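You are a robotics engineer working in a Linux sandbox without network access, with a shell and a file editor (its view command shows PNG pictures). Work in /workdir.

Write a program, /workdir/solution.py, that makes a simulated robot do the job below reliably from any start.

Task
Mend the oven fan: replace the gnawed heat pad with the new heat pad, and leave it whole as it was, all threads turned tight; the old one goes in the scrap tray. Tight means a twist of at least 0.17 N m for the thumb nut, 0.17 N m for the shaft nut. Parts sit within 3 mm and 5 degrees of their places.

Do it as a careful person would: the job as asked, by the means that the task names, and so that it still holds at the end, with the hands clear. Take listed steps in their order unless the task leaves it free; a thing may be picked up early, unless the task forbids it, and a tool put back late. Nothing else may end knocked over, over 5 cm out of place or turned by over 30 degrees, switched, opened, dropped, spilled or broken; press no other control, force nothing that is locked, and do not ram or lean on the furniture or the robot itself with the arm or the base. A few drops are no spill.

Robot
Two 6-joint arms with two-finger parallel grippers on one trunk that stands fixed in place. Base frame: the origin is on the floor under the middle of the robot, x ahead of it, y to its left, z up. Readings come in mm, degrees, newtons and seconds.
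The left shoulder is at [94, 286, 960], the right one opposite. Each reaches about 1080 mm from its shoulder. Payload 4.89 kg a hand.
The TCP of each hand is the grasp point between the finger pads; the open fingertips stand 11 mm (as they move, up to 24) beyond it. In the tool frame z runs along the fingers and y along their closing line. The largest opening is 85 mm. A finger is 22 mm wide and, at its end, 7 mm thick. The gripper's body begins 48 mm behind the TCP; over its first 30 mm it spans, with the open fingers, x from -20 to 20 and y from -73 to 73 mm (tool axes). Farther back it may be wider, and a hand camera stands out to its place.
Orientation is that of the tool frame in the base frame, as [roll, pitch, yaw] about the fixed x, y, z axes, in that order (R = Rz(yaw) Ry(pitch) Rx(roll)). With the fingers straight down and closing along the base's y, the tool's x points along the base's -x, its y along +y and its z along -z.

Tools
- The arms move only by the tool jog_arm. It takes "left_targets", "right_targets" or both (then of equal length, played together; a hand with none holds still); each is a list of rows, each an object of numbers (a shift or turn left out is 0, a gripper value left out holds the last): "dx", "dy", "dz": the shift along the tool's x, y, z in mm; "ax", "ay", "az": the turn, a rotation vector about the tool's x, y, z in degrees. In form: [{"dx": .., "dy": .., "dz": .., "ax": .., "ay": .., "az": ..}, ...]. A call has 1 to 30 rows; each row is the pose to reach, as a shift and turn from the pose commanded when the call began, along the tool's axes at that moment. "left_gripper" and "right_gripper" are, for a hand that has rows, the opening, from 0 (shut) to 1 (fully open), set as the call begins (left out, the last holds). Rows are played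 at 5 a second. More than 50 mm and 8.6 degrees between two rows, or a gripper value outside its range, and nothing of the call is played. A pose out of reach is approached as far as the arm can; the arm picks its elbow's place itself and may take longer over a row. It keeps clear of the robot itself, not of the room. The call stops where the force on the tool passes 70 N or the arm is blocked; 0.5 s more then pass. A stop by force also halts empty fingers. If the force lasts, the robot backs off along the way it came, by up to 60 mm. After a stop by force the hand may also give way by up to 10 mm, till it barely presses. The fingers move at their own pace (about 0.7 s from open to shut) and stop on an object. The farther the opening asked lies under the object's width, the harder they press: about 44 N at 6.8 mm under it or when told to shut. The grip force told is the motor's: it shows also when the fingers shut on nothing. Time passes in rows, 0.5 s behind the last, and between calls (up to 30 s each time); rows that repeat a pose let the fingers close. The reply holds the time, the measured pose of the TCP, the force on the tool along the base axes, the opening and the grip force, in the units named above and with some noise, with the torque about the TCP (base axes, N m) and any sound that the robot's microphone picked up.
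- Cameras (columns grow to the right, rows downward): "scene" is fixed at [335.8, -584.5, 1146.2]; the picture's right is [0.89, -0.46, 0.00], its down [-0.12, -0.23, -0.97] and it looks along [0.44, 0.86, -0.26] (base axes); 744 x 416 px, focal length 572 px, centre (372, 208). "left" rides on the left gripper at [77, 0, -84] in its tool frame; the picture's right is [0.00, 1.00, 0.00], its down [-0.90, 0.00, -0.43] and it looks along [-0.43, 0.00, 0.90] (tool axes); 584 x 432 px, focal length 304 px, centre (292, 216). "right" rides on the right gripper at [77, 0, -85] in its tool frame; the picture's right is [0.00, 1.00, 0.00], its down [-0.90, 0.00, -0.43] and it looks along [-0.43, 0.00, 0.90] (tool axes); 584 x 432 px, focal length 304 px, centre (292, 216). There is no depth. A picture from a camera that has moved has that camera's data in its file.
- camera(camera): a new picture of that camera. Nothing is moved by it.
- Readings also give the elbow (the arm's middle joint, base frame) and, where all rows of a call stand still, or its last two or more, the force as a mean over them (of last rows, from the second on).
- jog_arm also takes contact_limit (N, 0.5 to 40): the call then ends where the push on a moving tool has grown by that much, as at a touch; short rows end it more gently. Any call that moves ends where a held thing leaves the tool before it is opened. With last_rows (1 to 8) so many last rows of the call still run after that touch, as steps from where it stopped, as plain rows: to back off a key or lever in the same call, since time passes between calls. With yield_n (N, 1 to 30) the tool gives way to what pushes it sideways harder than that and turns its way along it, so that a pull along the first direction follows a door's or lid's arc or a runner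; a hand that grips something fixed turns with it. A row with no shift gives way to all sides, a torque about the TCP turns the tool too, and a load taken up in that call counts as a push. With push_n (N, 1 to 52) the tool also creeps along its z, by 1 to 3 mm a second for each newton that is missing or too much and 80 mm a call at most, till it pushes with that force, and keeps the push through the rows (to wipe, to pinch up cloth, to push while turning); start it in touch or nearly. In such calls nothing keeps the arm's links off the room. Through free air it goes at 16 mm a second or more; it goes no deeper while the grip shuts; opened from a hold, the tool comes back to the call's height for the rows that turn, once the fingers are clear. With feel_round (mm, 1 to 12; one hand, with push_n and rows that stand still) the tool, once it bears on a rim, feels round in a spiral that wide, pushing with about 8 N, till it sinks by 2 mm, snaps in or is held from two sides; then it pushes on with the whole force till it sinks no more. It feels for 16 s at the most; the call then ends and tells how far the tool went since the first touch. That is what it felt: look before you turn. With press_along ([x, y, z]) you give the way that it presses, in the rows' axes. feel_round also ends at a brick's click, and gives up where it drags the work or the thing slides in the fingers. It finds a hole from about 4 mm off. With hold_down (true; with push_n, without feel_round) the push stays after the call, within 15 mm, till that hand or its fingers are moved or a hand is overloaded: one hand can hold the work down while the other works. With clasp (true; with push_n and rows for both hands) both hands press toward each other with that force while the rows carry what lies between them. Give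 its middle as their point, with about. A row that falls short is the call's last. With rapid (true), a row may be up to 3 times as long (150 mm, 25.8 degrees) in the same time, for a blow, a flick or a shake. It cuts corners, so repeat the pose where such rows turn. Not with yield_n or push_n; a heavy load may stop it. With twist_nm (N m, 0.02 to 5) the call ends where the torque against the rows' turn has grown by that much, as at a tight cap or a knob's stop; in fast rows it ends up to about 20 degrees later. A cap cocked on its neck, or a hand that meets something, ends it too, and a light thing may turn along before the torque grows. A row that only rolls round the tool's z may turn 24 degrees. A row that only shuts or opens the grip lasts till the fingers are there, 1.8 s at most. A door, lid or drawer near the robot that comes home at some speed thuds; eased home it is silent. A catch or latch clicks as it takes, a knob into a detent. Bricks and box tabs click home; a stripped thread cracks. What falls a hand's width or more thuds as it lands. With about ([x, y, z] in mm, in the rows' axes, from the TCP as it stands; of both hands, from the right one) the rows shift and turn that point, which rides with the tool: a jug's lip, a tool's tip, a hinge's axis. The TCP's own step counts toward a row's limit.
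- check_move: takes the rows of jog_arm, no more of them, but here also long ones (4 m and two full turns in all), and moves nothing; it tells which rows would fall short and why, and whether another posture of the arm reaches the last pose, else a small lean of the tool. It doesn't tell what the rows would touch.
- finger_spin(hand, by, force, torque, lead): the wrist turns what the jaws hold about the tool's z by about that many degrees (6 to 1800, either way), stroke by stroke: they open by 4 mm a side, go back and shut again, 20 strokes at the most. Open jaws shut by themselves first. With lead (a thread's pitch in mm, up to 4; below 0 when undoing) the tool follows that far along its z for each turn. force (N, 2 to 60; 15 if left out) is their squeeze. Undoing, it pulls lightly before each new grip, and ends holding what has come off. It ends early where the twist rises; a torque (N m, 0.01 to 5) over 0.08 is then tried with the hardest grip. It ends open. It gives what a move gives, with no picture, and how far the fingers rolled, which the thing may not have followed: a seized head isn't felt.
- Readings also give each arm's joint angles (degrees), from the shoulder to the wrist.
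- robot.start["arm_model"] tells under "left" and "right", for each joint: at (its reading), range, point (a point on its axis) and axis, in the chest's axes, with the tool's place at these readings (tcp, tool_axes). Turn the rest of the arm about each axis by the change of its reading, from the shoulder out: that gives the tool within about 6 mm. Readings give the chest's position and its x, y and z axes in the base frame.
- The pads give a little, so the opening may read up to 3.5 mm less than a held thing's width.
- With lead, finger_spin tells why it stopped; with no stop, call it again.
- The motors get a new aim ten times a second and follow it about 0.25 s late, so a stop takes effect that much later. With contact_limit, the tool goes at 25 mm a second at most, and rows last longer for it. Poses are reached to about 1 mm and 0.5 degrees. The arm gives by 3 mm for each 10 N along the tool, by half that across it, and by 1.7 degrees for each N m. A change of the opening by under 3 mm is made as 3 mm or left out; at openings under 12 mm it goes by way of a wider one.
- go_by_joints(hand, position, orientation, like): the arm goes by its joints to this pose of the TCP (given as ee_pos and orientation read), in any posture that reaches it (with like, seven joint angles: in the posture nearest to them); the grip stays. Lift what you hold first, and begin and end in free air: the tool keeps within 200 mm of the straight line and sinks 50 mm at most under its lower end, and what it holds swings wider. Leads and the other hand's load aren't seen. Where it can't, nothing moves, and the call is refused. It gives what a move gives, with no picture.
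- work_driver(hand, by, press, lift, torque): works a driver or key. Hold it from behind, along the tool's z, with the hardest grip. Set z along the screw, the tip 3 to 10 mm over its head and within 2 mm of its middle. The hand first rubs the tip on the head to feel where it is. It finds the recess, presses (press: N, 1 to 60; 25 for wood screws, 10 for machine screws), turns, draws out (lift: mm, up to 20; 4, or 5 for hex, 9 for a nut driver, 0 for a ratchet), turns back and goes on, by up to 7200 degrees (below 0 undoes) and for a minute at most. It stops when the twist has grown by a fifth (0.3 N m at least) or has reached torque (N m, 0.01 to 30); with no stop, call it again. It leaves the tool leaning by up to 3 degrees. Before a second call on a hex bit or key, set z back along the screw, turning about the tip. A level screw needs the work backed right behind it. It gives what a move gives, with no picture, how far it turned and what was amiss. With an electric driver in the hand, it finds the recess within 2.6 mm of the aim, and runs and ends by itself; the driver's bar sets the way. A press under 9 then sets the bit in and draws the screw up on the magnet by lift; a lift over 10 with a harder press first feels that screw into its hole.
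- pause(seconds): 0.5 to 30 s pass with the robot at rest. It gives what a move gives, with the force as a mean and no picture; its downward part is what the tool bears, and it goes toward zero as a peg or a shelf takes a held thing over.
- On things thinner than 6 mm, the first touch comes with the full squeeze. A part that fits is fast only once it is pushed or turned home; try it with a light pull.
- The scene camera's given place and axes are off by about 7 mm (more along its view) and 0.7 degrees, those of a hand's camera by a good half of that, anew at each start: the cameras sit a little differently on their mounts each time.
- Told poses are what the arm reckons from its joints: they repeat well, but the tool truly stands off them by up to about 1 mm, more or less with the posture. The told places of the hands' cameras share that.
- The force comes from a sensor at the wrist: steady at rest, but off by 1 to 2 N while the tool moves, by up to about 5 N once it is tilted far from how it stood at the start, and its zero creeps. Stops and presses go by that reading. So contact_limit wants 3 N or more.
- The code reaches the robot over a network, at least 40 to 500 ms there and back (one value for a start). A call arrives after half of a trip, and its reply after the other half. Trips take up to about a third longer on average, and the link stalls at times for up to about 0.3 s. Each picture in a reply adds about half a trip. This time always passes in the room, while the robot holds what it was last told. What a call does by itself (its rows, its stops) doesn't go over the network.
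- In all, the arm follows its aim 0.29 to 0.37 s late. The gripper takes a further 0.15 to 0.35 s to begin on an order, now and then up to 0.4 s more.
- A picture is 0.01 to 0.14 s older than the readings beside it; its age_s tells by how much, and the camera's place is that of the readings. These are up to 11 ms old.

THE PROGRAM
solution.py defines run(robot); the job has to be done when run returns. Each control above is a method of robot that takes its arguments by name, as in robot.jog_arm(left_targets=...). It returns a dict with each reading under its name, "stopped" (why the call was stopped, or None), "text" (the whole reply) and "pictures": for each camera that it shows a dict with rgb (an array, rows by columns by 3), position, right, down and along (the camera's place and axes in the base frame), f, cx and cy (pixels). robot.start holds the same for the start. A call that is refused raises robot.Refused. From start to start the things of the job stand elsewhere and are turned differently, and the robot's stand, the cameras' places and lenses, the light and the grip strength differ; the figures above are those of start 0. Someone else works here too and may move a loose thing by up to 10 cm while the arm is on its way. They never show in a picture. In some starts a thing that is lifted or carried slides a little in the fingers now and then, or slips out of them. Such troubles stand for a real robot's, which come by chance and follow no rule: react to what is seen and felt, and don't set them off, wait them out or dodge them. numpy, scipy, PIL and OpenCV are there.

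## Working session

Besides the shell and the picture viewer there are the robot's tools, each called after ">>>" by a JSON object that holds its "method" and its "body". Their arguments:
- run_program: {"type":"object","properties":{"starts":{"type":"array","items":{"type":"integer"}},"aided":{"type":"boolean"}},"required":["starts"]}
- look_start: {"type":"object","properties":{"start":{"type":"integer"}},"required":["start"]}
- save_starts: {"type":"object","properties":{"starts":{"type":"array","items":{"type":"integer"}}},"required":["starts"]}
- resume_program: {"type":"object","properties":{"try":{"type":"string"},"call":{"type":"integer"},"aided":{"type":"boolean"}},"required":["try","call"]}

Start 0 reads:
t: 0.0
left_ee_pos: [544.4, 404.8, 1152.5]
left_orientation: [-180.0, 0.0, 180.0]
left_ft_force: [0.0, -0.1, -0.1]
left_moment: [0.01, 0.0, 0.0]
left_width: 85.3
left_grip_force: 0.0
left_joint angles: [-14.3, -3.5, 0.0, 92.1, 88.5, 90.0, -14.3]
left_elbow: [37.1, 406.9, 1384.0]
right_ee_pos: [539.7, -150.4, 1106.3]
right_orientation: [179.9, 0.0, 179.9]
right_ft_force: [-0.2, 0.0, -0.1]
right_moment: [0.0, -0.03, 0.0]
right_width: 85.3
right_grip_force: 0.0
right_joint angles: [15.2, 5.8, 0.0, 89.2, 95.0, 89.9, 15.3]
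right_elbow: [100.0, -402.0, 1383.1]
chest position: [0.2, -0.0, 959.8]
chest axes: [[1.0, -0.0004, 0.0], [0.0004, 1.0, 0.0], [0.0, 0.0, 1.0]]
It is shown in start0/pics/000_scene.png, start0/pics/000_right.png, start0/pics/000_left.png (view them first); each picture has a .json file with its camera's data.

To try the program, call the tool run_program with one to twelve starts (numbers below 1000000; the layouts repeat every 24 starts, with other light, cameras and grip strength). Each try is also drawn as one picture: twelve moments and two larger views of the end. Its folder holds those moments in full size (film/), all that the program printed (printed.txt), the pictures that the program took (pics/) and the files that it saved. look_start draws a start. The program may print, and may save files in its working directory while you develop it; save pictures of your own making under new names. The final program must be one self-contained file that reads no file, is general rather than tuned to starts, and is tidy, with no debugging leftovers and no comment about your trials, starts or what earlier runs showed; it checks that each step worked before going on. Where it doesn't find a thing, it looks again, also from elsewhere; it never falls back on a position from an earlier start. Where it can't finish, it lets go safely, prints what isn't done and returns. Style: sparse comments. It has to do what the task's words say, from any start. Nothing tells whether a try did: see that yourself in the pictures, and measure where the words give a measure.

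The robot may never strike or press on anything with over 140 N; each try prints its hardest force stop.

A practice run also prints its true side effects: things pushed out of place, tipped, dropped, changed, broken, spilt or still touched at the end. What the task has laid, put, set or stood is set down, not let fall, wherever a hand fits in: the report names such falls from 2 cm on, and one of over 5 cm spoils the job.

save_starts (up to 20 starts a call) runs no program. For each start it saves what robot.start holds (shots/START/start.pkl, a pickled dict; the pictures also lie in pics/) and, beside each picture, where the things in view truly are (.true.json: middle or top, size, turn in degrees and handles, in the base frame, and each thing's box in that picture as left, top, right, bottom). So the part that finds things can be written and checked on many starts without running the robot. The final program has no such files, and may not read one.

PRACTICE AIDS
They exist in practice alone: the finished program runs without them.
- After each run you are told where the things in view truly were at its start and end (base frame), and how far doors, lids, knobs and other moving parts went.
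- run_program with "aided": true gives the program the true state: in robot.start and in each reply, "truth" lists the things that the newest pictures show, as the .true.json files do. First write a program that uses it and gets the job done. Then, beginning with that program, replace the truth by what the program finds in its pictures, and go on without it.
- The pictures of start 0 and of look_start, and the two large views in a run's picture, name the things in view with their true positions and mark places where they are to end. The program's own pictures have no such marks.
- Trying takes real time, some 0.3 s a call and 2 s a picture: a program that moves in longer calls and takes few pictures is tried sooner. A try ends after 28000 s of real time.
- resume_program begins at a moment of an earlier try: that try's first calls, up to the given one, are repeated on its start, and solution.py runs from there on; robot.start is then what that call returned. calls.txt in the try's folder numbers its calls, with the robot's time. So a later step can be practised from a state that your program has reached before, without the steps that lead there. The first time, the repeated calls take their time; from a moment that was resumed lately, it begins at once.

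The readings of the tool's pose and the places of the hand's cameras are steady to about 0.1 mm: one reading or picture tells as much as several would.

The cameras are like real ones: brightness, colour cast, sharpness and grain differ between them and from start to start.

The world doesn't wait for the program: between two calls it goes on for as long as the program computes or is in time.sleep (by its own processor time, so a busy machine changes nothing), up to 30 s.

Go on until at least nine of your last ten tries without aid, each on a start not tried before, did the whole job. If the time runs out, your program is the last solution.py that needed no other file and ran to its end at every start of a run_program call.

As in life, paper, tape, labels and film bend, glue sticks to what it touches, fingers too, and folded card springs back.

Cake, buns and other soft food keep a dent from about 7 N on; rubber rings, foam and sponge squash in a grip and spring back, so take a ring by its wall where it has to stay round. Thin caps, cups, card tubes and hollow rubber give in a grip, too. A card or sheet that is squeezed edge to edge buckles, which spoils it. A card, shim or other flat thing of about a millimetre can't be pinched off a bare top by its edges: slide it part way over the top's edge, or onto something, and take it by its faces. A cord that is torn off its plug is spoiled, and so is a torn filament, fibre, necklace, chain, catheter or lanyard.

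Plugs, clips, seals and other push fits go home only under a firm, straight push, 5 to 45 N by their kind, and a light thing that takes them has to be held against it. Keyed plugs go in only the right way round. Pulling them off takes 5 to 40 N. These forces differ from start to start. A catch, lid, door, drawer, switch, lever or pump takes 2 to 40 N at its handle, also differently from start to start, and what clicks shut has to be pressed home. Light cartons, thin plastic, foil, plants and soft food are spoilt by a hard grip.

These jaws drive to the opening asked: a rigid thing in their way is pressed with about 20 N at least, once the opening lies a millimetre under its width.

```bash
cd /workdir; ls -laR . | head -50; cat start0/pics/*.json; nproc; python3 -V; pip list 2>/dev/null
```

```text
.:
total 16
drwxr-xr-x  4 agent agent 4096 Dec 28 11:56 .
drwxr-xr-x 22 root  root  4096 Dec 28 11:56 ..
drwxr-xr-x  2 agent agent 4096 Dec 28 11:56 pics
drwxr-xr-x  3 agent agent 4096 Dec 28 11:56 start0

./pics:
total 8
drwxr-xr-x 2 agent agent 4096 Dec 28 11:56 .
drwxr-xr-x 4 agent agent 4096 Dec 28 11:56 ..

./start0:
total 12
drwxr-xr-x 3 agent agent 4096 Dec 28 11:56 .
drwxr-xr-x 4 agent agent 4096 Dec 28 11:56 ..
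drwxr-xr-x 2 agent agent 4096 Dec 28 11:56 pics

./start0/pics:
total 1100
drwxr-xr-x 2 agent agent   4096 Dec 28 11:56 .
drwxr-xr-x 3 agent agent   4096 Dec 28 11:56 ..
-rw-r--r-- 1 agent agent    194 Jan  1  1970 000_left.json
-rw-r--r-- 1 agent agent 374187 Jan  1  1970 000_left.png
-rw-r--r-- 1 agent agent    192 Jan  1  1970 000_right.json
-rw-r--r-- 1 agent agent 337555 Jan  1  1970 000_right.png
-rw-r--r-- 1 agent agent    197 Jan  1  1970 000_scene.json
-rw-r--r-- 1 agent agent 385205 Jan  1  1970 000_scene.png
{"position": [467.2, 404.5, 1236.3], "right": [0.0015, 1.0, 0.0001], "down": [0.9019, -0.0014, 0.4319], "along": [0.4319, -0.0006, -0.9019], "f": 304.2, "cx": 292.0, "cy": 216.0, "age_s": 0.041}{"position": [463.6, -150.2, 1190.1], "right": [0.0028, 1.0, 0.0015], "down": [0.902, -0.0032, 0.4317], "along": [0.4317, 0.0001, -0.902], "f": 304.2, "cx": 292.0, "cy": 216.0, "age_s": 0.019}{"position": [335.8, -584.5, 1146.2], "right": [0.8893, -0.4574, 0.0], "down": [-0.1192, -0.2317, -0.9655], "along": [0.4416, 0.8586, -0.2606], "f": 571.5, "cx": 372.0, "cy": 208.0, "age_s": 0.048}2
Python 3.13.15
```

View /workdir/start0/pics/000_scene.png

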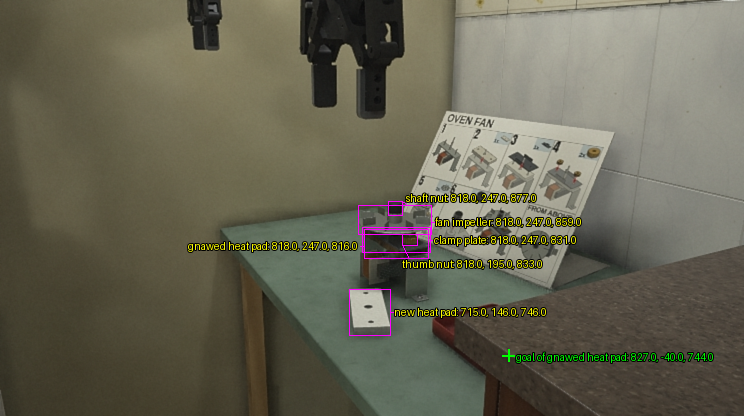

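View /workdir/start0/pics/000_right.png

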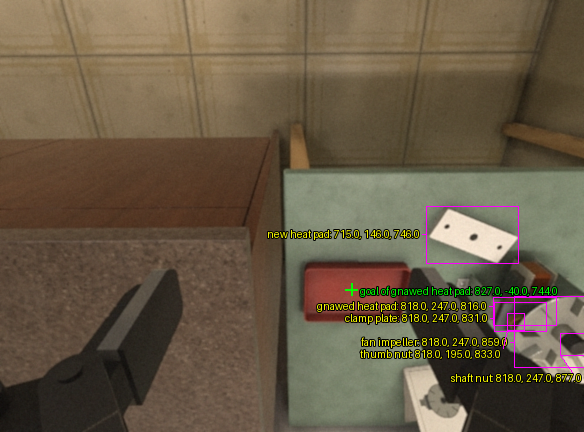

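View /workdir/start0/pics/000_left.png

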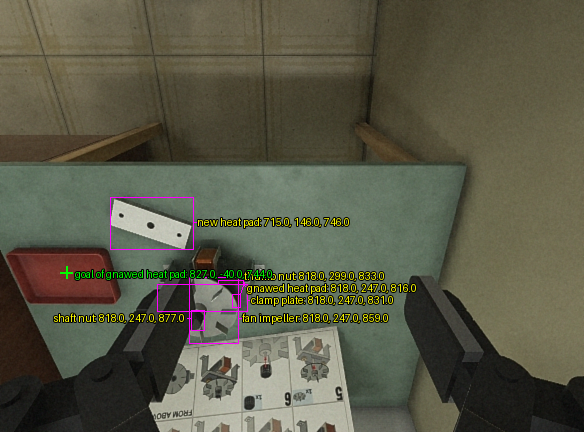

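>>> {"method": "save_starts", "body": {"starts": [0,1,2,3,4,5,6,7,8,9,10,11]}}

```text
shots/0: start.pkl, pics/000_scene.true.json, pics/000_right.true.json, pics/000_left.true.json
shots/1: start.pkl, pics/000_scene.true.json, pics/000_right.true.json, pics/000_left.true.json
shots/2: start.pkl, pics/000_scene.true.json, pics/000_right.true.json, pics/000_left.true.json
shots/3: start.pkl, pics/000_scene.true.json, pics/000_right.true.json, pics/000_left.true.json
shots/4: start.pkl, pics/000_scene.true.json, pics/000_right.true.json, pics/000_left.true.json
shots/5: start.pkl, pics/000_scene.true.json, pics/000_right.true.json, pics/000_left.true.json
shots/6: start.pkl, pics/000_scene.true.json, pics/000_right.true.json, pics/000_left.true.json
shots/7: start.pkl, pics/000_scene.true.json, pics/000_right.true.json, pics/000_left.true.json
shots/8: start.pkl, pics/000_scene.true.json, pics/000_right.true.json, pics/000_left.true.json
shots/9: start.pkl, pics/000_scene.true.json, pics/000_right.true.json, pics/000_left.true.json
shots/10: start.pkl, pics/000_scene.true.json, pics/000_right.true.json, pics/000_left.true.json
shots/11: start.pkl, pics/000_scene.true.json, pics/000_right.true.json, pics/000_left.true.json
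```

>>> {"method": "save_starts", "body": {"starts": [12,13,14,15,16,17,18,19,20,21,22,23]}}

```text
shots/12: start.pkl, pics/000_scene.true.json, pics/000_right.true.json, pics/000_left.true.json
shots/13: start.pkl, pics/000_scene.true.json, pics/000_right.true.json, pics/000_left.true.json
shots/14: start.pkl, pics/000_scene.true.json, pics/000_right.true.json, pics/000_left.true.json
shots/15: start.pkl, pics/000_scene.true.json, pics/000_right.true.json, pics/000_left.true.json
shots/16: start.pkl, pics/000_scene.true.json, pics/000_right.true.json, pics/000_left.true.json
shots/17: start.pkl, pics/000_scene.true.json, pics/000_right.true.json, pics/000_left.true.json
shots/18: start.pkl, pics/000_scene.true.json, pics/000_right.true.json, pics/000_left.true.json
shots/19: start.pkl, pics/000_scene.true.json, pics/000_right.true.json, pics/000_left.true.json
shots/20: start.pkl, pics/000_scene.true.json, pics/000_right.true.json, pics/000_left.true.json
shots/21: start.pkl, pics/000_scene.true.json, pics/000_right.true.json, pics/000_left.true.json
shots/22: start.pkl, pics/000_scene.true.json, pics/000_right.true.json, pics/000_left.true.json
shots/23: start.pkl, pics/000_scene.true.json, pics/000_right.true.json, pics/000_left.true.json
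```

```bash
cd /workdir; ls -R shots/0; cat shots/0/pics/000_left.true.json; python3 -c "
import pickle
s=pickle.load(open('shots/0/start.pkl','rb'))
for k,v in s.items():
    if k=='pictures':
        for c,p in v.items(): print(c,{a:(b.shape if a=='rgb' else b) for a,b in p.items()})
    else: print(k,repr(v))
"
```

```text
shots/0:
pics
start.pkl

shots/0/pics:
000_left.json
000_left.png
000_left.true.json
000_right.json
000_right.png
000_right.true.json
000_scene.json
000_scene.png
000_scene.true.json
{"time_s": 0.0, "things": [{"name": "new heat pad", "centre": [715.0, 146.0, 746.0], "size": [136.0, 54.0, 13.0], "yaw": 67.0, "tilt": 0, "foot_top_z": [740.0, 753.0], "box": [110, 197, 193, 249]}, {"name": "clamp plate", "centre": [818.0, 247.0, 831.0], "size": [148.0, 56.0, 16.0], "yaw": -90.0, "tilt": 0, "foot_top_z": [823.0, 839.0], "box": [157, 284, 247, 311]}, {"name": "fan impeller", "centre": [818.0, 247.0, 859.0], "size": [128.0, 128.0, 18.0], "yaw": -90.0, "tilt": 0, "foot_top_z": [850.0, 868.0], "box": [189, 277, 238, 343]}, {"name": "thumb nut", "centre": [818.0, 299.0, 833.0], "size": [25.0, 25.0, 14.0], "yaw": -90.0, "tilt": 0, "foot_top_z": [826.0, 840.0], "box": [232, 294, 240, 307]}, {"name": "thumb nut", "centre": [818.0, 195.0, 833.0], "size": [25.0, 25.0, 14.0], "yaw": -90.0, "tilt": 0, "foot_top_z": [826.0, 840.0]}, {"name": "shaft nut", "centre": [818.0, 247.0, 877.0], "size": [25.0, 25.0, 19.0], "yaw": -90.0, "tilt": 0, "foot_top_z": [868.0, 887.0], "box": [191, 310, 204, 330]}, {"name": "gnawed heat pad", "centre": [818.0, 247.0, 816.0], "size": [136.0, 54.0, 13.0], "yaw": -90.0, "tilt": 0, "foot_top_z": [810.0, 823.0], "box": [218, 280, 243, 284]}, {"name": "scrap tray", "top": [827.0, -40.0, 744.0], "size": [174.0, 114.0], "yaw": -90.0}]}stopped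 None
text 't: 0.0\nleft_ee_pos: [544.4, 404.8, 1152.5]\nleft_orientation: [-180.0, 0.0, 180.0]\nleft_ft_force: [0.0, -0.1, -0.1]\nleft_moment: [0.01, 0.0, 0.0]\nleft_width: 85.3\nleft_grip_force: 0.0\nleft_joint angles: [-14.3, -3.5, 0.0, 92.1, 88.5, 90.0, -14.3]\nleft_elbow: [37.1, 406.9, 1384.0]\nright_ee_pos: [539.7, -150.4, 1106.3]\nright_orientation: [179.9, 0.0, 179.9]\nright_ft_force: [-0.2, 0.0, -0.1]\nright_moment: [0.0, -0.03, 0.0]\nright_width: 85.3\nright_grip_force: 0.0\nright_joint angles: [15.2, 5.8, 0.0, 89.2, 95.0, 89.9, 15.3]\nright_elbow: [100.0, -402.0, 1383.1]\nchest position: [0.2, -0.0, 959.8]\nchest axes: [[1.0, -0.0004, 0.0], [0.0004, 1.0, 0.0], [0.0, 0.0, 1.0]]'
t 0.0
left_ee_pos [544.4, 404.8, 1152.5]
left_orientation [-180.0, 0.0, 180.0]
left_ft_force [0.0, -0.1, -0.1]
left_moment [0.01, 0.0, 0.0]
left_width 85.3
left_grip_force 0.0
left_joint angles [-14.3, -3.5, 0.0, 92.1, 88.5, 90.0, -14.3]
left_elbow [37.1, 406.9, 1384.0]
right_ee_pos [539.7, -150.4, 1106.3]
right_orientation [179.9, 0.0, 179.9]
right_ft_force [-0.2, 0.0, -0.1]
right_moment [0.0, -0.03, 0.0]
right_width 85.3
right_grip_force 0.0
right_joint angles [15.2, 5.8, 0.0, 89.2, 95.0, 89.9, 15.3]
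right_elbow [100.0, -402.0, 1383.1]
chest position [0.2, -0.0, 959.8]
chest axes [[1.0, -0.0004, 0.0], [0.0004, 1.0, 0.0], [0.0, 0.0, 1.0]]
scene {'position': array([ 335.8, -584.5, 1146.2]), 'right': array([ 0.8893, -0.4574,  0.    ]), 'down': array([-0.1192, -0.2317, -0.9655]), 'along': array([ 0.4416,  0.8586, -0.2606]), 'f': 571.5, 'cx': 372.0, 'cy': 208.0, 'age_s': 0.048, 'rgb': (416, 744, 3)}
right {'position': array([ 463.6, -150.2, 1190.1]), 'right': array([0.0028, 1.    , 0.0015]), 'down': array([ 0.902 , -0.0032,  0.4317]), 'along': array([ 4.317e-01,  1.000e-04, -9.020e-01]), 'f': 304.2, 'cx': 292.0, 'cy': 216.0, 'age_s': 0.019, 'rgb': (432, 584, 3)}
left {'position': array([ 467.2,  404.5, 1236.3]), 'right': array([1.5e-03, 1.0e+00, 1.0e-04]), 'down': array([ 0.9019, -0.0014,  0.4319]), 'along': array([ 4.319e-01, -6.000e-04, -9.019e-01]), 'f': 304.2, 'cx': 292.0, 'cy': 216.0, 'age_s': 0.041, 'rgb': (432, 584, 3)}
arm_model {'left': {'at': [-14.28, -3.53, 0.01, 92.06, 88.53, 89.98, -14.29], 'range': [[-170.0, 170.0], [-95.0, 112.0], [0.0, 0.0], [2.0, 164.0], [-66.0, 273.0], [-170.0, 170.0], [-175.0, 175.0]], 'point': [[60.0, 420.0, 0.0], [94.0, 286.3, 0.0], [94.0, 286.3, 0.0], [36.3, 406.8, 424.2], [416.1, 503.4, 434.3], [447.4, 380.3, 434.3], [544.4, 405.0, 334.3]], 'axis': [[0.0, 0.0, -1.0], [-0.2466, 0.9691, 0.0], [0.0, 0.0, 0.0], [-0.2466, 0.9691, 0.0], [0.2466, -0.9691, 0.0], [0.9691, 0.2466, 0.0001], [-0.0002, 0.0003, 1.0]], 'slides': [False, False, False, False, False, False, False], 'tcp': [544.4, 404.9, 192.3], 'tool_axes': [[-1.0, 0.0003, -0.0002], [0.0003, 1.0, -0.0003], [0.0002, -0.0003, -1.0]]}, 'right': {'at': [15.24, 5.84, 0.0, 89.19, 95.05, 89.92, 15.35], 'range': [[-170.0, 170.0], [-95.0, 112.0], [0.0, 0.0], [2.0, 164.0], [-66.0, 273.0], [-170.0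, 170.0], [-175.0, 175.0]], 'point': [[60.0, -420.0, 0.0], [23.7, -286.9, 0.0], [23.7, -286.9, 0.0], [99.9, -401.9, 422.8], [476.7, -299.2, 388.4], [443.3, -176.7, 388.4], [539.8, -150.3, 288.4]], 'axis': [[0.0, 0.0, 1.0], [-0.2629, 0.9648, 0.0], [0.0, 0.0, 0.0], [-0.2629, 0.9648, 0.0], [0.2629, -0.9648, 0.0], [-0.9648, -0.2629, -0.0003], [-0.0001, 0.0014, -1.0]], 'slides': [False, False, False, False, False, False, False], 'tcp': [539.7, -150.1, 146.4], 'tool_axes': [[-1.0, 0.0019, 0.0001], [0.0019, 1.0, 0.0014], [-0.0001, 0.0014, -1.0]]}}
```

```bash
cd /workdir; cat > sheet.py <<'E'
import pickle,json,numpy as np,cv2,sys
for cam in ['scene','left','right']:
    ims=[]
    for i in range(24):
        s=pickle.load(open(f'shots/{i}/start.pkl','rb'))
        im=s['pictures'][cam]['rgb'][:,:,::-1].copy()
        im=cv2.resize(im,(496,int(496*(416/744 if cam=='scene' else 432/584))),interpolation=cv2.INTER_AREA)
        cv2.putText(im,str(i),(5,25),0,0.9,(0,255,255),2)
        ims.append(im)
    for k in range(2):
        cv2.imwrite(f'sheet_{cam}{k}.png',np.vstack([np.hstack(ims[k*12+r*4:k*12+r*4+4]) for r in range(3)]))
for i in range(24):
    s=pickle.load(open(f'shots/{i}/start.pkl','rb'))
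    th={}
    for cam in ['scene','left','right']:
        for t in json.load(open(f'shots/{i}/pics/000_{cam}.true.json'))['things']:
            th[t['name']+(str(t['centre']) if 'thumb' in t['name'] else '')]=t
    print(i,s['left_ee_pos'],s['right_ee_pos'],s['chest position'],s['pictures']['scene']['position'],[ (p['f'],p['rgb'].shape) for p in s['pictures'].values()])
    for n,t in th.items(): print('    ',t['name'],t.get('centre',t.get('top')),t['size'],t['yaw'],t.get('foot_top_z'))
E
python3 sheet.py
```

```text
0 [544.4, 404.8, 1152.5] [539.7, -150.4, 1106.3] [0.2, -0.0, 959.8] [ 335.8 -584.5 1146.2] [(571.5, (416, 744, 3)), (304.2, (432, 584, 3)), (304.2, (432, 584, 3))]
     new heat pad [715.0, 146.0, 746.0] [136.0, 54.0, 13.0] 67.0 [740.0, 753.0]
     clamp plate [818.0, 247.0, 831.0] [148.0, 56.0, 16.0] -90.0 [823.0, 839.0]
     fan impeller [818.0, 247.0, 859.0] [128.0, 128.0, 18.0] -90.0 [850.0, 868.0]
     thumb nut [818.0, 299.0, 833.0] [25.0, 25.0, 14.0] -90.0 [826.0, 840.0]
     thumb nut [818.0, 195.0, 833.0] [25.0, 25.0, 14.0] -90.0 [826.0, 840.0]
     shaft nut [818.0, 247.0, 877.0] [25.0, 25.0, 19.0] -90.0 [868.0, 887.0]
     gnawed heat pad [818.0, 247.0, 816.0] [136.0, 54.0, 13.0] -90.0 [810.0, 823.0]
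     scrap tray [827.0, -40.0, 744.0] [174.0, 114.0] -90.0 None
1 [581.2, 546.3, 1097.1] [471.8, -45.3, 1120.8] [0.1, -0.2, 960.2] [ 187.9 -453.9 1109.2] [(521.7, (416, 744, 3)), (304.2, (432, 584, 3)), (304.2, (432, 584, 3))]
     new heat pad [725.0, 221.0, 746.0] [136.0, 54.0, 13.0] 113.0 [740.0, 753.0]
     clamp plate [818.0, 297.0, 831.0] [148.0, 56.0, 16.0] -90.0 [823.0, 839.0]
     fan impeller [818.0, 297.0, 859.0] [128.0, 128.0, 18.0] -90.0 [850.0, 868.0]
     thumb nut [818.0, 245.0, 833.0] [25.0, 25.0, 14.0] -90.0 [826.0, 840.0]
     shaft nut [818.0, 297.0, 877.0] [25.0, 25.0, 19.0] -90.0 [868.0, 887.0]
     gnawed heat pad [818.0, 297.0, 816.0] [136.0, 54.0, 13.0] -90.0 [810.0, 823.0]
     scrap tray [780.0, 16.0, 744.0] [174.0, 114.0] -67.0 None
2 [528.2, 394.6, 1144.2] [467.9, -76.8, 1137.2] [0.0, 0.2, 960.1] [ 257.9 -813.7 1423.6] [(571.5, (416, 744, 3)), (304.2, (432, 584, 3)), (304.2, (432, 584, 3))]
     new heat pad [739.0, 176.0, 746.0] [136.0, 54.0, 13.0] 160.0 [740.0, 753.0]
     clamp plate [818.0, 297.0, 831.0] [148.0, 56.0, 16.0] -90.0 [823.0, 839.0]
     fan impeller [818.0, 297.0, 859.0] [128.0, 128.0, 18.0] -90.0 [850.0, 868.0]
     thumb nut [818.0, 245.0, 833.0] [25.0, 25.0, 14.0] -90.0 [826.0, 840.0]
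     shaft nut [818.0, 297.0, 877.0] [25.0, 25.0, 19.0] -90.0 [868.0, 887.0]
     gnawed heat pad [818.0, 297.0, 816.0] [136.0, 54.0, 13.0] -90.0 [810.0, 823.0]
     scrap tray [917.0, 48.0, 744.0] [174.0, 114.0] -97.0 None
3 [551.5, 100.9, 1114.3] [655.2, -368.9, 1066.8] [-0.0, 0.2, 960.0] [  47.4 -534.9 1194.1] [(571.5, (416, 744, 3)), (304.2, (432, 584, 3)), (304.2, (432, 584, 3))]
     new heat pad [769.0, -121.0, 746.0] [136.0, 54.0, 13.0] 39.0 [740.0, 753.0]
     clamp plate [894.0, -121.0, 831.0] [148.0, 56.0, 16.0] -135.0 [823.0, 839.0]
     fan impeller [894.0, -121.0, 859.0] [128.0, 128.0, 18.0] -135.0 [850.0, 868.0]
     thumb nut [858.0, -158.0, 833.0] [25.0, 25.0, 14.0] -135.0 [826.0, 840.0]
     shaft nut [894.0, -121.0, 877.0] [25.0, 25.0, 19.0] -135.0 [868.0, 887.0]
     gnawed heat pad [894.0, -121.0, 816.0] [136.0, 54.0, 13.0] -135.0 [810.0, 823.0]
     scrap tray [827.0, -271.0, 752.0] [180.0, 120.0, 25.0] -163.0 [740.0, 765.0]
4 [618.2, 519.0, 1154.8] [469.7, -68.0, 1154.6] [-0.0, -0.2, 960.1] [ 499.7 -556.6 1288.1] [(571.5, (416, 744, 3)), (304.2, (432, 584, 3)), (304.2, (432, 584, 3))]
     new heat pad [682.0, 175.0, 746.0] [136.0, 54.0, 13.0] 84.0 [740.0, 753.0]
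     clamp plate [818.0, 347.0, 831.0] [148.0, 56.0, 16.0] -90.0 [823.0, 839.0]
     fan impeller [818.0, 347.0, 859.0] [128.0, 128.0, 18.0] -90.0 [850.0, 868.0]
     thumb nut [818.0, 399.0, 833.0] [25.0, 25.0, 14.0] -90.0 [826.0, 840.0]
     thumb nut [818.0, 295.0, 833.0] [25.0, 25.0, 14.0] -90.0 [826.0, 840.0]
     shaft nut [818.0, 347.0, 877.0] [25.0, 25.0, 19.0] -90.0 [868.0, 887.0]
     gnawed heat pad [818.0, 347.0, 816.0] [136.0, 54.0, 13.0] -90.0 [810.0, 823.0]
     scrap tray [855.0, 86.0, 744.0] [174.0, 114.0] -117.0 None
5 [518.4, 478.0, 1137.8] [468.1, -74.1, 1163.9] [0.1, -0.0, 959.9] [ 308.2 -549.1 1107.4] [(514.9, (416, 744, 3)), (304.2, (432, 584, 3)), (304.2, (432, 584, 3))]
     new heat pad [709.0, 42.0, 746.0] [136.0, 54.0, 13.0] 53.0 [740.0, 753.0]
     clamp plate [818.0, 347.0, 831.0] [148.0, 56.0, 16.0] -90.0 [823.0, 839.0]
     fan impeller [818.0, 347.0, 859.0] [128.0, 128.0, 18.0] -90.0 [850.0, 868.0]
     thumb nut [818.0, 399.0, 833.0] [25.0, 25.0, 14.0] -90.0 [826.0, 840.0]
     thumb nut [818.0, 295.0, 833.0] [25.0, 25.0, 14.0] -90.0 [826.0, 840.0]
     shaft nut [818.0, 347.0, 877.0] [25.0, 25.0, 19.0] -90.0 [868.0, 887.0]
     gnawed heat pad [818.0, 347.0, 816.0] [136.0, 54.0, 13.0] -90.0 [810.0, 823.0]
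     scrap tray [854.0, 130.0, 744.0] [174.0, 114.0] -85.0 None
6 [557.3, 384.1, 1092.1] [537.2, -157.7, 1123.2] [0.0, -0.1, 960.0] [ 303.5 -932.4 1383.7] [(571.5, (416, 744, 3)), (304.2, (432, 584, 3)), (304.2, (432, 584, 3))]
     new heat pad [727.0, -40.0, 746.0] [136.0, 54.0, 13.0] 40.0 [740.0, 753.0]
     clamp plate [818.0, 247.0, 831.0] [148.0, 56.0, 16.0] -90.0 [823.0, 839.0]
     fan impeller [818.0, 247.0, 859.0] [128.0, 128.0, 18.0] -90.0 [850.0, 868.0]
     thumb nut [818.0, 299.0, 833.0] [25.0, 25.0, 14.0] -90.0 [826.0, 840.0]
     thumb nut [818.0, 195.0, 833.0] [25.0, 25.0, 14.0] -90.0 [826.0, 840.0]
     shaft nut [818.0, 247.0, 877.0] [25.0, 25.0, 19.0] -90.0 [868.0, 887.0]
     gnawed heat pad [818.0, 247.0, 816.0] [136.0, 54.0, 13.0] -90.0 [810.0, 823.0]
     scrap tray [912.0, 83.0, 744.0] [174.0, 114.0] -98.0 None
7 [609.5, 448.9, 1094.7] [557.9, -51.9, 1071.5] [-0.2, 0.1, 960.0] [ 314.  -833.4 1289.7] [(571.5, (416, 744, 3)), (304.2, (432, 584, 3)), (304.2, (432, 584, 3))]
     new heat pad [768.0, 264.0, 746.0] [136.0, 54.0, 13.0] -77.0 [740.0, 753.0]
     clamp plate [868.0, 347.0, 831.0] [148.0, 56.0, 16.0] -90.0 [823.0, 839.0]
     fan impeller [868.0, 347.0, 859.0] [128.0, 128.0, 18.0] -90.0 [850.0, 868.0]
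     thumb nut [868.0, 399.0, 833.0] [25.0, 25.0, 14.0] -90.0 [826.0, 840.0]
     thumb nut [868.0, 295.0, 833.0] [25.0, 25.0, 14.0] -90.0 [826.0, 840.0]
     shaft nut [868.0, 347.0, 877.0] [25.0, 25.0, 19.0] -90.0 [868.0, 887.0]
     gnawed heat pad [868.0, 347.0, 816.0] [136.0, 54.0, 13.0] -90.0 [810.0, 823.0]
     scrap tray [955.0, 92.0, 744.0] [174.0, 114.0] -96.0 None
8 [544.1, 383.2, 1065.4] [470.8, -53.0, 1117.5] [-0.0, 0.0, 959.9] [ 140.9 -411.4 1139.2] [(520.3, (416, 744, 3)), (304.2, (432, 584, 3)), (304.2, (432, 584, 3))]
     new heat pad [710.0, -12.0, 746.0] [136.0, 54.0, 13.0] -46.0 [740.0, 753.0]
     clamp plate [818.0, 297.0, 831.0] [148.0, 56.0, 16.0] -90.0 [823.0, 839.0]
     fan impeller [818.0, 297.0, 859.0] [128.0, 128.0, 18.0] -90.0 [850.0, 868.0]
     thumb nut [818.0, 349.0, 833.0] [25.0, 25.0, 14.0] -90.0 [826.0, 840.0]
     thumb nut [818.0, 245.0, 833.0] [25.0, 25.0, 14.0] -90.0 [826.0, 840.0]
     shaft nut [818.0, 297.0, 877.0] [25.0, 25.0, 19.0] -90.0 [868.0, 887.0]
     gnawed heat pad [818.0, 297.0, 816.0] [136.0, 54.0, 13.0] -90.0 [810.0, 823.0]
     scrap tray [887.0, 21.0, 744.0] [174.0, 114.0] -111.0 None
9 [562.2, 380.0, 1064.9] [469.8, -68.9, 1144.1] [-0.0, 0.0, 960.1] [ -53.6 -681.3 1220.1] [(571.5, (416, 744, 3)), (304.2, (432, 584, 3)), (304.2, (432, 584, 3))]
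     new heat pad [800.0, 72.0, 746.0] [136.0, 54.0, 13.0] 68.0 [740.0, 753.0]
     clamp plate [918.0, 347.0, 831.0] [148.0, 56.0, 16.0] -90.0 [823.0, 839.0]
     fan impeller [918.0, 347.0, 859.0] [128.0, 128.0, 18.0] -90.0 [850.0, 868.0]
     thumb nut [918.0, 295.0, 833.0] [25.0, 25.0, 14.0] -90.0 [826.0, 840.0]
     shaft nut [918.0, 347.0, 877.0] [25.0, 25.0, 19.0] -90.0 [868.0, 887.0]
     gnawed heat pad [918.0, 347.0, 816.0] [136.0, 54.0, 13.0] -90.0 [810.0, 823.0]
     scrap tray [930.0, 77.0, 744.0] [174.0, 114.0] -93.0 None
10 [643.5, 483.4, 1131.2] [467.0, -84.5, 1161.8] [0.1, -0.1, 959.9] [-117.3 -653.5 1191.9] [(571.5, (416, 744, 3)), (304.2, (432, 584, 3)), (304.2, (432, 584, 3))]
     new heat pad [930.0, 418.0, 746.0] [136.0, 54.0, 13.0] -80.0 [740.0, 753.0]
     clamp plate [868.0, 297.0, 831.0] [148.0, 56.0, 16.0] -90.0 [823.0, 839.0]
     fan impeller [868.0, 297.0, 859.0] [128.0, 128.0, 18.0] -90.0 [850.0, 868.0]
     thumb nut [868.0, 349.0, 833.0] [25.0, 25.0, 14.0] -90.0 [826.0, 840.0]
     thumb nut [868.0, 245.0, 833.0] [25.0, 25.0, 14.0] -90.0 [826.0, 840.0]
     shaft nut [868.0, 297.0, 877.0] [25.0, 25.0, 19.0] -90.0 [868.0, 887.0]
     gnawed heat pad [868.0, 297.0, 816.0] [136.0, 54.0, 13.0] -90.0 [810.0, 823.0]
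     scrap tray [814.0, 84.0, 744.0] [174.0, 114.0] -152.0 None
11 [466.8, 310.1, 1155.5] [472.8, -37.3, 1130.4] [-0.1, 0.0, 960.0] [ 492.5 -635.7 1261.2] [(571.5, (416, 744, 3)), (304.2, (432, 584, 3)), (304.2, (432, 584, 3))]
     new heat pad [708.0, 194.0, 746.0] [136.0, 54.0, 13.0] -65.0 [740.0, 753.0]
     clamp plate [818.0, 247.0, 831.0] [148.0, 56.0, 16.0] -90.0 [823.0, 839.0]
     fan impeller [818.0, 247.0, 859.0] [128.0, 128.0, 18.0] -90.0 [850.0, 868.0]
     thumb nut [818.0, 195.0, 833.0] [25.0, 25.0, 14.0] -90.0 [826.0, 840.0]
     shaft nut [818.0, 247.0, 877.0] [25.0, 25.0, 19.0] -90.0 [868.0, 887.0]
     gnawed heat pad [818.0, 247.0, 816.0] [136.0, 54.0, 13.0] -90.0 [810.0, 823.0]
     scrap tray [827.0, -45.0, 744.0] [174.0, 114.0] -86.0 None
12 [578.0, 393.9, 1081.3] [471.2, -54.6, 1115.2] [0.0, -0.0, 959.9] [ 268.7 -459.  1269.8] [(497.8, (416, 744, 3)), (304.2, (432, 584, 3)), (304.2, (432, 584, 3))]
     new heat pad [753.0, -6.0, 746.0] [136.0, 54.0, 13.0] -68.0 [740.0, 753.0]
     clamp plate [868.0, 297.0, 831.0] [148.0, 56.0, 16.0] -90.0 [823.0, 839.0]
     fan impeller [868.0, 297.0, 859.0] [128.0, 128.0, 18.0] -90.0 [850.0, 868.0]
     thumb nut [868.0, 349.0, 833.0] [25.0, 25.0, 14.0] -90.0 [826.0, 840.0]
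     thumb nut [868.0, 245.0, 833.0] [25.0, 25.0, 14.0] -90.0 [826.0, 840.0]
     shaft nut [868.0, 297.0, 877.0] [25.0, 25.0, 19.0] -90.0 [868.0, 887.0]
     gnawed heat pad [868.0, 297.0, 816.0] [136.0, 54.0, 13.0] -90.0 [810.0, 823.0]
     scrap tray [929.0, 14.0, 744.0] [174.0, 114.0] -107.0 None
13 [566.8, 512.4, 1085.2] [470.8, -52.6, 1113.2] [-0.2, 0.0, 960.1] [ 307.1 -502.2 1123.8] [(519.2, (416, 744, 3)), (304.2, (432, 584, 3)), (304.2, (432, 584, 3))]
     new heat pad [756.0, 203.0, 746.0] [136.0, 54.0, 13.0] 3.0 [740.0, 753.0]
     clamp plate [868.0, 297.0, 831.0] [148.0, 56.0, 16.0] -90.0 [823.0, 839.0]
     fan impeller [868.0, 297.0, 859.0] [128.0, 128.0, 18.0] -90.0 [850.0, 868.0]
     thumb nut [868.0, 349.0, 833.0] [25.0, 25.0, 14.0] -90.0 [826.0, 840.0]
     thumb nut [868.0, 245.0, 833.0] [25.0, 25.0, 14.0] -90.0 [826.0, 840.0]
     shaft nut [868.0, 297.0, 877.0] [25.0, 25.0, 19.0] -90.0 [868.0, 887.0]
     gnawed heat pad [868.0, 297.0, 816.0] [136.0, 54.0, 13.0] -90.0 [810.0, 823.0]
     scrap tray [782.0, 49.0, 744.0] [174.0, 114.0] -16.0 None
14 [492.3, 467.8, 1130.7] [463.4, -100.4, 1165.7] [0.1, 0.1, 959.8] [ 256.  -511.1 1223.4] [(571.5, (416, 744, 3)), (304.2, (432, 584, 3)), (304.2, (432, 584, 3))]
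     new heat pad [748.0, 147.0, 746.0] [136.0, 54.0, 13.0] 94.0 [740.0, 753.0]
     clamp plate [818.0, 297.0, 831.0] [148.0, 56.0, 16.0] -90.0 [823.0, 839.0]
     fan impeller [818.0, 297.0, 859.0] [128.0, 128.0, 18.0] -90.0 [850.0, 868.0]
     thumb nut [818.0, 349.0, 833.0] [25.0, 25.0, 14.0] -90.0 [826.0, 840.0]
     thumb nut [818.0, 245.0, 833.0] [25.0, 25.0, 14.0] -90.0 [826.0, 840.0]
     shaft nut [818.0, 297.0, 877.0] [25.0, 25.0, 19.0] -90.0 [868.0, 887.0]
     gnawed heat pad [818.0, 297.0, 816.0] [136.0, 54.0, 13.0] -90.0 [810.0, 823.0]
     scrap tray [871.0, 67.0, 744.0] [174.0, 114.0] -90.0 None
15 [612.7, 412.3, 1130.7] [574.8, -159.8, 1123.6] [-0.0, 0.1, 960.1] [ 256.7 -571.6 1141. ] [(571.5, (416, 744, 3)), (304.2, (432, 584, 3)), (304.2, (432, 584, 3))]
     new heat pad [726.0, 141.0, 746.0] [136.0, 54.0, 13.0] -128.0 [740.0, 753.0]
     clamp plate [818.0, 247.0, 831.0] [148.0, 56.0, 16.0] -90.0 [823.0, 839.0]
     fan impeller [818.0, 247.0, 859.0] [128.0, 128.0, 18.0] -90.0 [850.0, 868.0]
     thumb nut [818.0, 299.0, 833.0] [25.0, 25.0, 14.0] -90.0 [826.0, 840.0]
     thumb nut [818.0, 195.0, 833.0] [25.0, 25.0, 14.0] -90.0 [826.0, 840.0]
     shaft nut [818.0, 247.0, 877.0] [25.0, 25.0, 19.0] -90.0 [868.0, 887.0]
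     gnawed heat pad [818.0, 247.0, 816.0] [136.0, 54.0, 13.0] -90.0 [810.0, 823.0]
     scrap tray [917.0, -23.0, 744.0] [174.0, 114.0] -58.0 None
16 [453.8, 501.8, 1067.6] [470.1, -60.1, 1165.4] [-0.0, -0.0, 960.1] [ 458.1 -550.7 1255.1] [(481.3, (416, 744, 3)), (304.2, (432, 584, 3)), (304.2, (432, 584, 3))]
     new heat pad [704.0, 316.0, 746.0] [136.0, 54.0, 13.0] 88.0 [740.0, 753.0]
     clamp plate [818.0, 347.0, 831.0] [148.0, 56.0, 16.0] -90.0 [823.0, 839.0]
     fan impeller [818.0, 347.0, 859.0] [128.0, 128.0, 18.0] -90.0 [850.0, 868.0]
     thumb nut [818.0, 399.0, 833.0] [25.0, 25.0, 14.0] -90.0 [826.0, 840.0]
     thumb nut [818.0, 295.0, 833.0] [25.0, 25.0, 14.0] -90.0 [826.0, 840.0]
     shaft nut [818.0, 347.0, 877.0] [25.0, 25.0, 19.0] -90.0 [868.0, 887.0]
     gnawed heat pad [818.0, 347.0, 816.0] [136.0, 54.0, 13.0] -90.0 [810.0, 823.0]
     scrap tray [750.0, 67.0, 744.0] [174.0, 114.0] 142.0 None
17 [539.8, 523.1, 1063.0] [474.0, 17.1, 1109.9] [0.0, 0.1, 960.1] [ 321.6 -442.2 1124.3] [(486.9, (416, 744, 3)), (304.2, (432, 584, 3)), (304.2, (432, 584, 3))]
     new heat pad [712.0, 283.0, 746.0] [136.0, 54.0, 13.0] 135.0 [740.0, 753.0]
     clamp plate [818.0, 347.0, 831.0] [148.0, 56.0, 16.0] -90.0 [823.0, 839.0]
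     fan impeller [818.0, 347.0, 859.0] [128.0, 128.0, 18.0] -90.0 [850.0, 868.0]
     thumb nut [818.0, 399.0, 833.0] [25.0, 25.0, 14.0] -90.0 [826.0, 840.0]
     thumb nut [818.0, 295.0, 833.0] [25.0, 25.0, 14.0] -90.0 [826.0, 840.0]
     shaft nut [818.0, 347.0, 877.0] [25.0, 25.0, 19.0] -90.0 [868.0, 887.0]
     gnawed heat pad [818.0, 347.0, 816.0] [136.0, 54.0, 13.0] -90.0 [810.0, 823.0]
     scrap tray [748.0, 69.0, 744.0] [174.0, 114.0] -88.0 None
18 [581.6, 426.7, 1156.4] [548.4, -116.7, 1140.1] [0.1, 0.2, 960.0] [ 397.6 -533.6 1257.7] [(543.9, (416, 744, 3)), (304.2, (432, 584, 3)), (304.2, (432, 584, 3))]
     new heat pad [756.0, 77.0, 746.0] [136.0, 54.0, 13.0] -109.0 [740.0, 753.0]
     clamp plate [868.0, 247.0, 831.0] [148.0, 56.0, 16.0] -90.0 [823.0, 839.0]
     fan impeller [868.0, 247.0, 859.0] [128.0, 128.0, 18.0] -90.0 [850.0, 868.0]
     thumb nut [868.0, 299.0, 833.0] [25.0, 25.0, 14.0] -90.0 [826.0, 840.0]
     thumb nut [868.0, 195.0, 833.0] [25.0, 25.0, 14.0] -90.0 [826.0, 840.0]
     shaft nut [868.0, 247.0, 877.0] [25.0, 25.0, 19.0] -90.0 [868.0, 887.0]
     gnawed heat pad [868.0, 247.0, 816.0] [136.0, 54.0, 13.0] -90.0 [810.0, 823.0]
     scrap tray [931.0, -8.0, 744.0] [174.0, 114.0] -64.0 None
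19 [427.8, 419.7, 1130.4] [469.2, -69.3, 1170.2] [0.1, 0.0, 959.9] [ 101.2 -815.1 1153.6] [(571.5, (416, 744, 3)), (304.2, (432, 584, 3)), (304.2, (432, 584, 3))]
     new heat pad [796.0, 186.0, 746.0] [136.0, 54.0, 13.0] 44.0 [740.0, 753.0]
     clamp plate [918.0, 347.0, 831.0] [148.0, 56.0, 16.0] -90.0 [823.0, 839.0]
     fan impeller [918.0, 347.0, 859.0] [128.0, 128.0, 18.0] -90.0 [850.0, 868.0]
     thumb nut [918.0, 399.0, 833.0] [25.0, 25.0, 14.0] -90.0 [826.0, 840.0]
     thumb nut [918.0, 295.0, 833.0] [25.0, 25.0, 14.0] -90.0 [826.0, 840.0]
     shaft nut [918.0, 347.0, 877.0] [25.0, 25.0, 19.0] -90.0 [868.0, 887.0]
     gnawed heat pad [918.0, 347.0, 816.0] [136.0, 54.0, 13.0] -90.0 [810.0, 823.0]
     scrap tray [992.0, 115.0, 744.0] [174.0, 114.0] -65.0 None
20 [584.8, 482.8, 1111.7] [555.8, -69.5, 1098.4] [0.1, -0.1, 960.0] [ 320.7 -514.2 1199.3] [(571.5, (416, 744, 3)), (304.2, (432, 584, 3)), (304.2, (432, 584, 3))]
     new heat pad [697.0, 168.0, 746.0] [136.0, 54.0, 13.0] 64.0 [740.0, 753.0]
     clamp plate [818.0, 247.0, 831.0] [148.0, 56.0, 16.0] -90.0 [823.0, 839.0]
     fan impeller [818.0, 247.0, 859.0] [128.0, 128.0, 18.0] -90.0 [850.0, 868.0]
     thumb nut [818.0, 195.0, 833.0] [25.0, 25.0, 14.0] -90.0 [826.0, 840.0]
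     shaft nut [818.0, 247.0, 877.0] [25.0, 25.0, 19.0] -90.0 [868.0, 887.0]
     gnawed heat pad [818.0, 247.0, 816.0] [136.0, 54.0, 13.0] -90.0 [810.0, 823.0]
     scrap tray [888.0, -19.0, 744.0] [174.0, 114.0] -97.0 None
21 [532.5, 543.8, 1130.4] [470.0, -63.5, 1126.0] [0.2, 0.0, 960.0] [ 489.2 -536.  1296.6] [(571.4, (416, 744, 3)), (304.2, (432, 584, 3)), (304.2, (432, 584, 3))]
     new heat pad [723.0, 146.0, 746.0] [136.0, 54.0, 13.0] -164.0 [740.0, 753.0]
     clamp plate [818.0, 347.0, 831.0] [148.0, 56.0, 16.0] -90.0 [823.0, 839.0]
     fan impeller [818.0, 347.0, 859.0] [128.0, 128.0, 18.0] -90.0 [850.0, 868.0]
     thumb nut [818.0, 399.0, 833.0] [25.0, 25.0, 14.0] -90.0 [826.0, 840.0]
     thumb nut [818.0, 295.0, 833.0] [25.0, 25.0, 14.0] -90.0 [826.0, 840.0]
     shaft nut [818.0, 347.0, 877.0] [25.0, 25.0, 19.0] -90.0 [868.0, 887.0]
     gnawed heat pad [818.0, 347.0, 816.0] [136.0, 54.0, 13.0] -90.0 [810.0, 823.0]
     scrap tray [899.0, 123.0, 744.0] [174.0, 114.0] -75.0 None
22 [660.1, 402.5, 1110.4] [470.1, -65.8, 1123.0] [-0.0, 0.1, 960.1] [ 500.4  369.3 1834.4] [(571.5, (416, 744, 3)), (304.2, (432, 584, 3)), (304.2, (432, 584, 3))]
     new heat pad [725.0, 19.0, 746.0] [136.0, 54.0, 13.0] 101.0 [740.0, 753.0]
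     clamp plate [818.0, 297.0, 831.0] [148.0, 56.0, 16.0] -90.0 [823.0, 839.0]
     fan impeller [818.0, 297.0, 859.0] [128.0, 128.0, 18.0] -90.0 [850.0, 868.0]
     thumb nut [818.0, 349.0, 833.0] [25.0, 25.0, 14.0] -90.0 [826.0, 840.0]
     thumb nut [818.0, 245.0, 833.0] [25.0, 25.0, 14.0] -90.0 [826.0, 840.0]
     shaft nut [818.0, 297.0, 877.0] [25.0, 25.0, 19.0] -90.0 [868.0, 887.0]
     gnawed heat pad [818.0, 297.0, 816.0] [136.0, 54.0, 13.0] -90.0 [810.0, 823.0]
     scrap tray [906.0, 80.0, 744.0] [174.0, 114.0] -94.0 None
23 [479.8, 396.1, 1084.9] [550.5, -105.1, 1139.9] [-0.0, -0.1, 960.0] [ 260.9 -515.8 1106.4] [(551.6, (416, 744, 3)), (304.2, (432, 584, 3)), (304.2, (432, 584, 3))]
     new heat pad [763.0, 271.0, 746.0] [136.0, 54.0, 13.0] 139.0 [740.0, 753.0]
     clamp plate [868.0, 297.0, 831.0] [148.0, 56.0, 16.0] -90.0 [823.0, 839.0]
     fan impeller [868.0, 297.0, 859.0] [128.0, 128.0, 18.0] -90.0 [850.0, 868.0]
     thumb nut [868.0, 349.0, 833.0] [25.0, 25.0, 14.0] -90.0 [826.0, 840.0]
     thumb nut [868.0, 245.0, 833.0] [25.0, 25.0, 14.0] -90.0 [826.0, 840.0]
     shaft nut [868.0, 297.0, 877.0] [25.0, 25.0, 19.0] -90.0 [868.0, 887.0]
     gnawed heat pad [868.0, 297.0, 816.0] [136.0, 54.0, 13.0] -90.0 [810.0, 823.0]
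     scrap tray [823.0, 42.0, 744.0] [174.0, 114.0] -34.0 None
```

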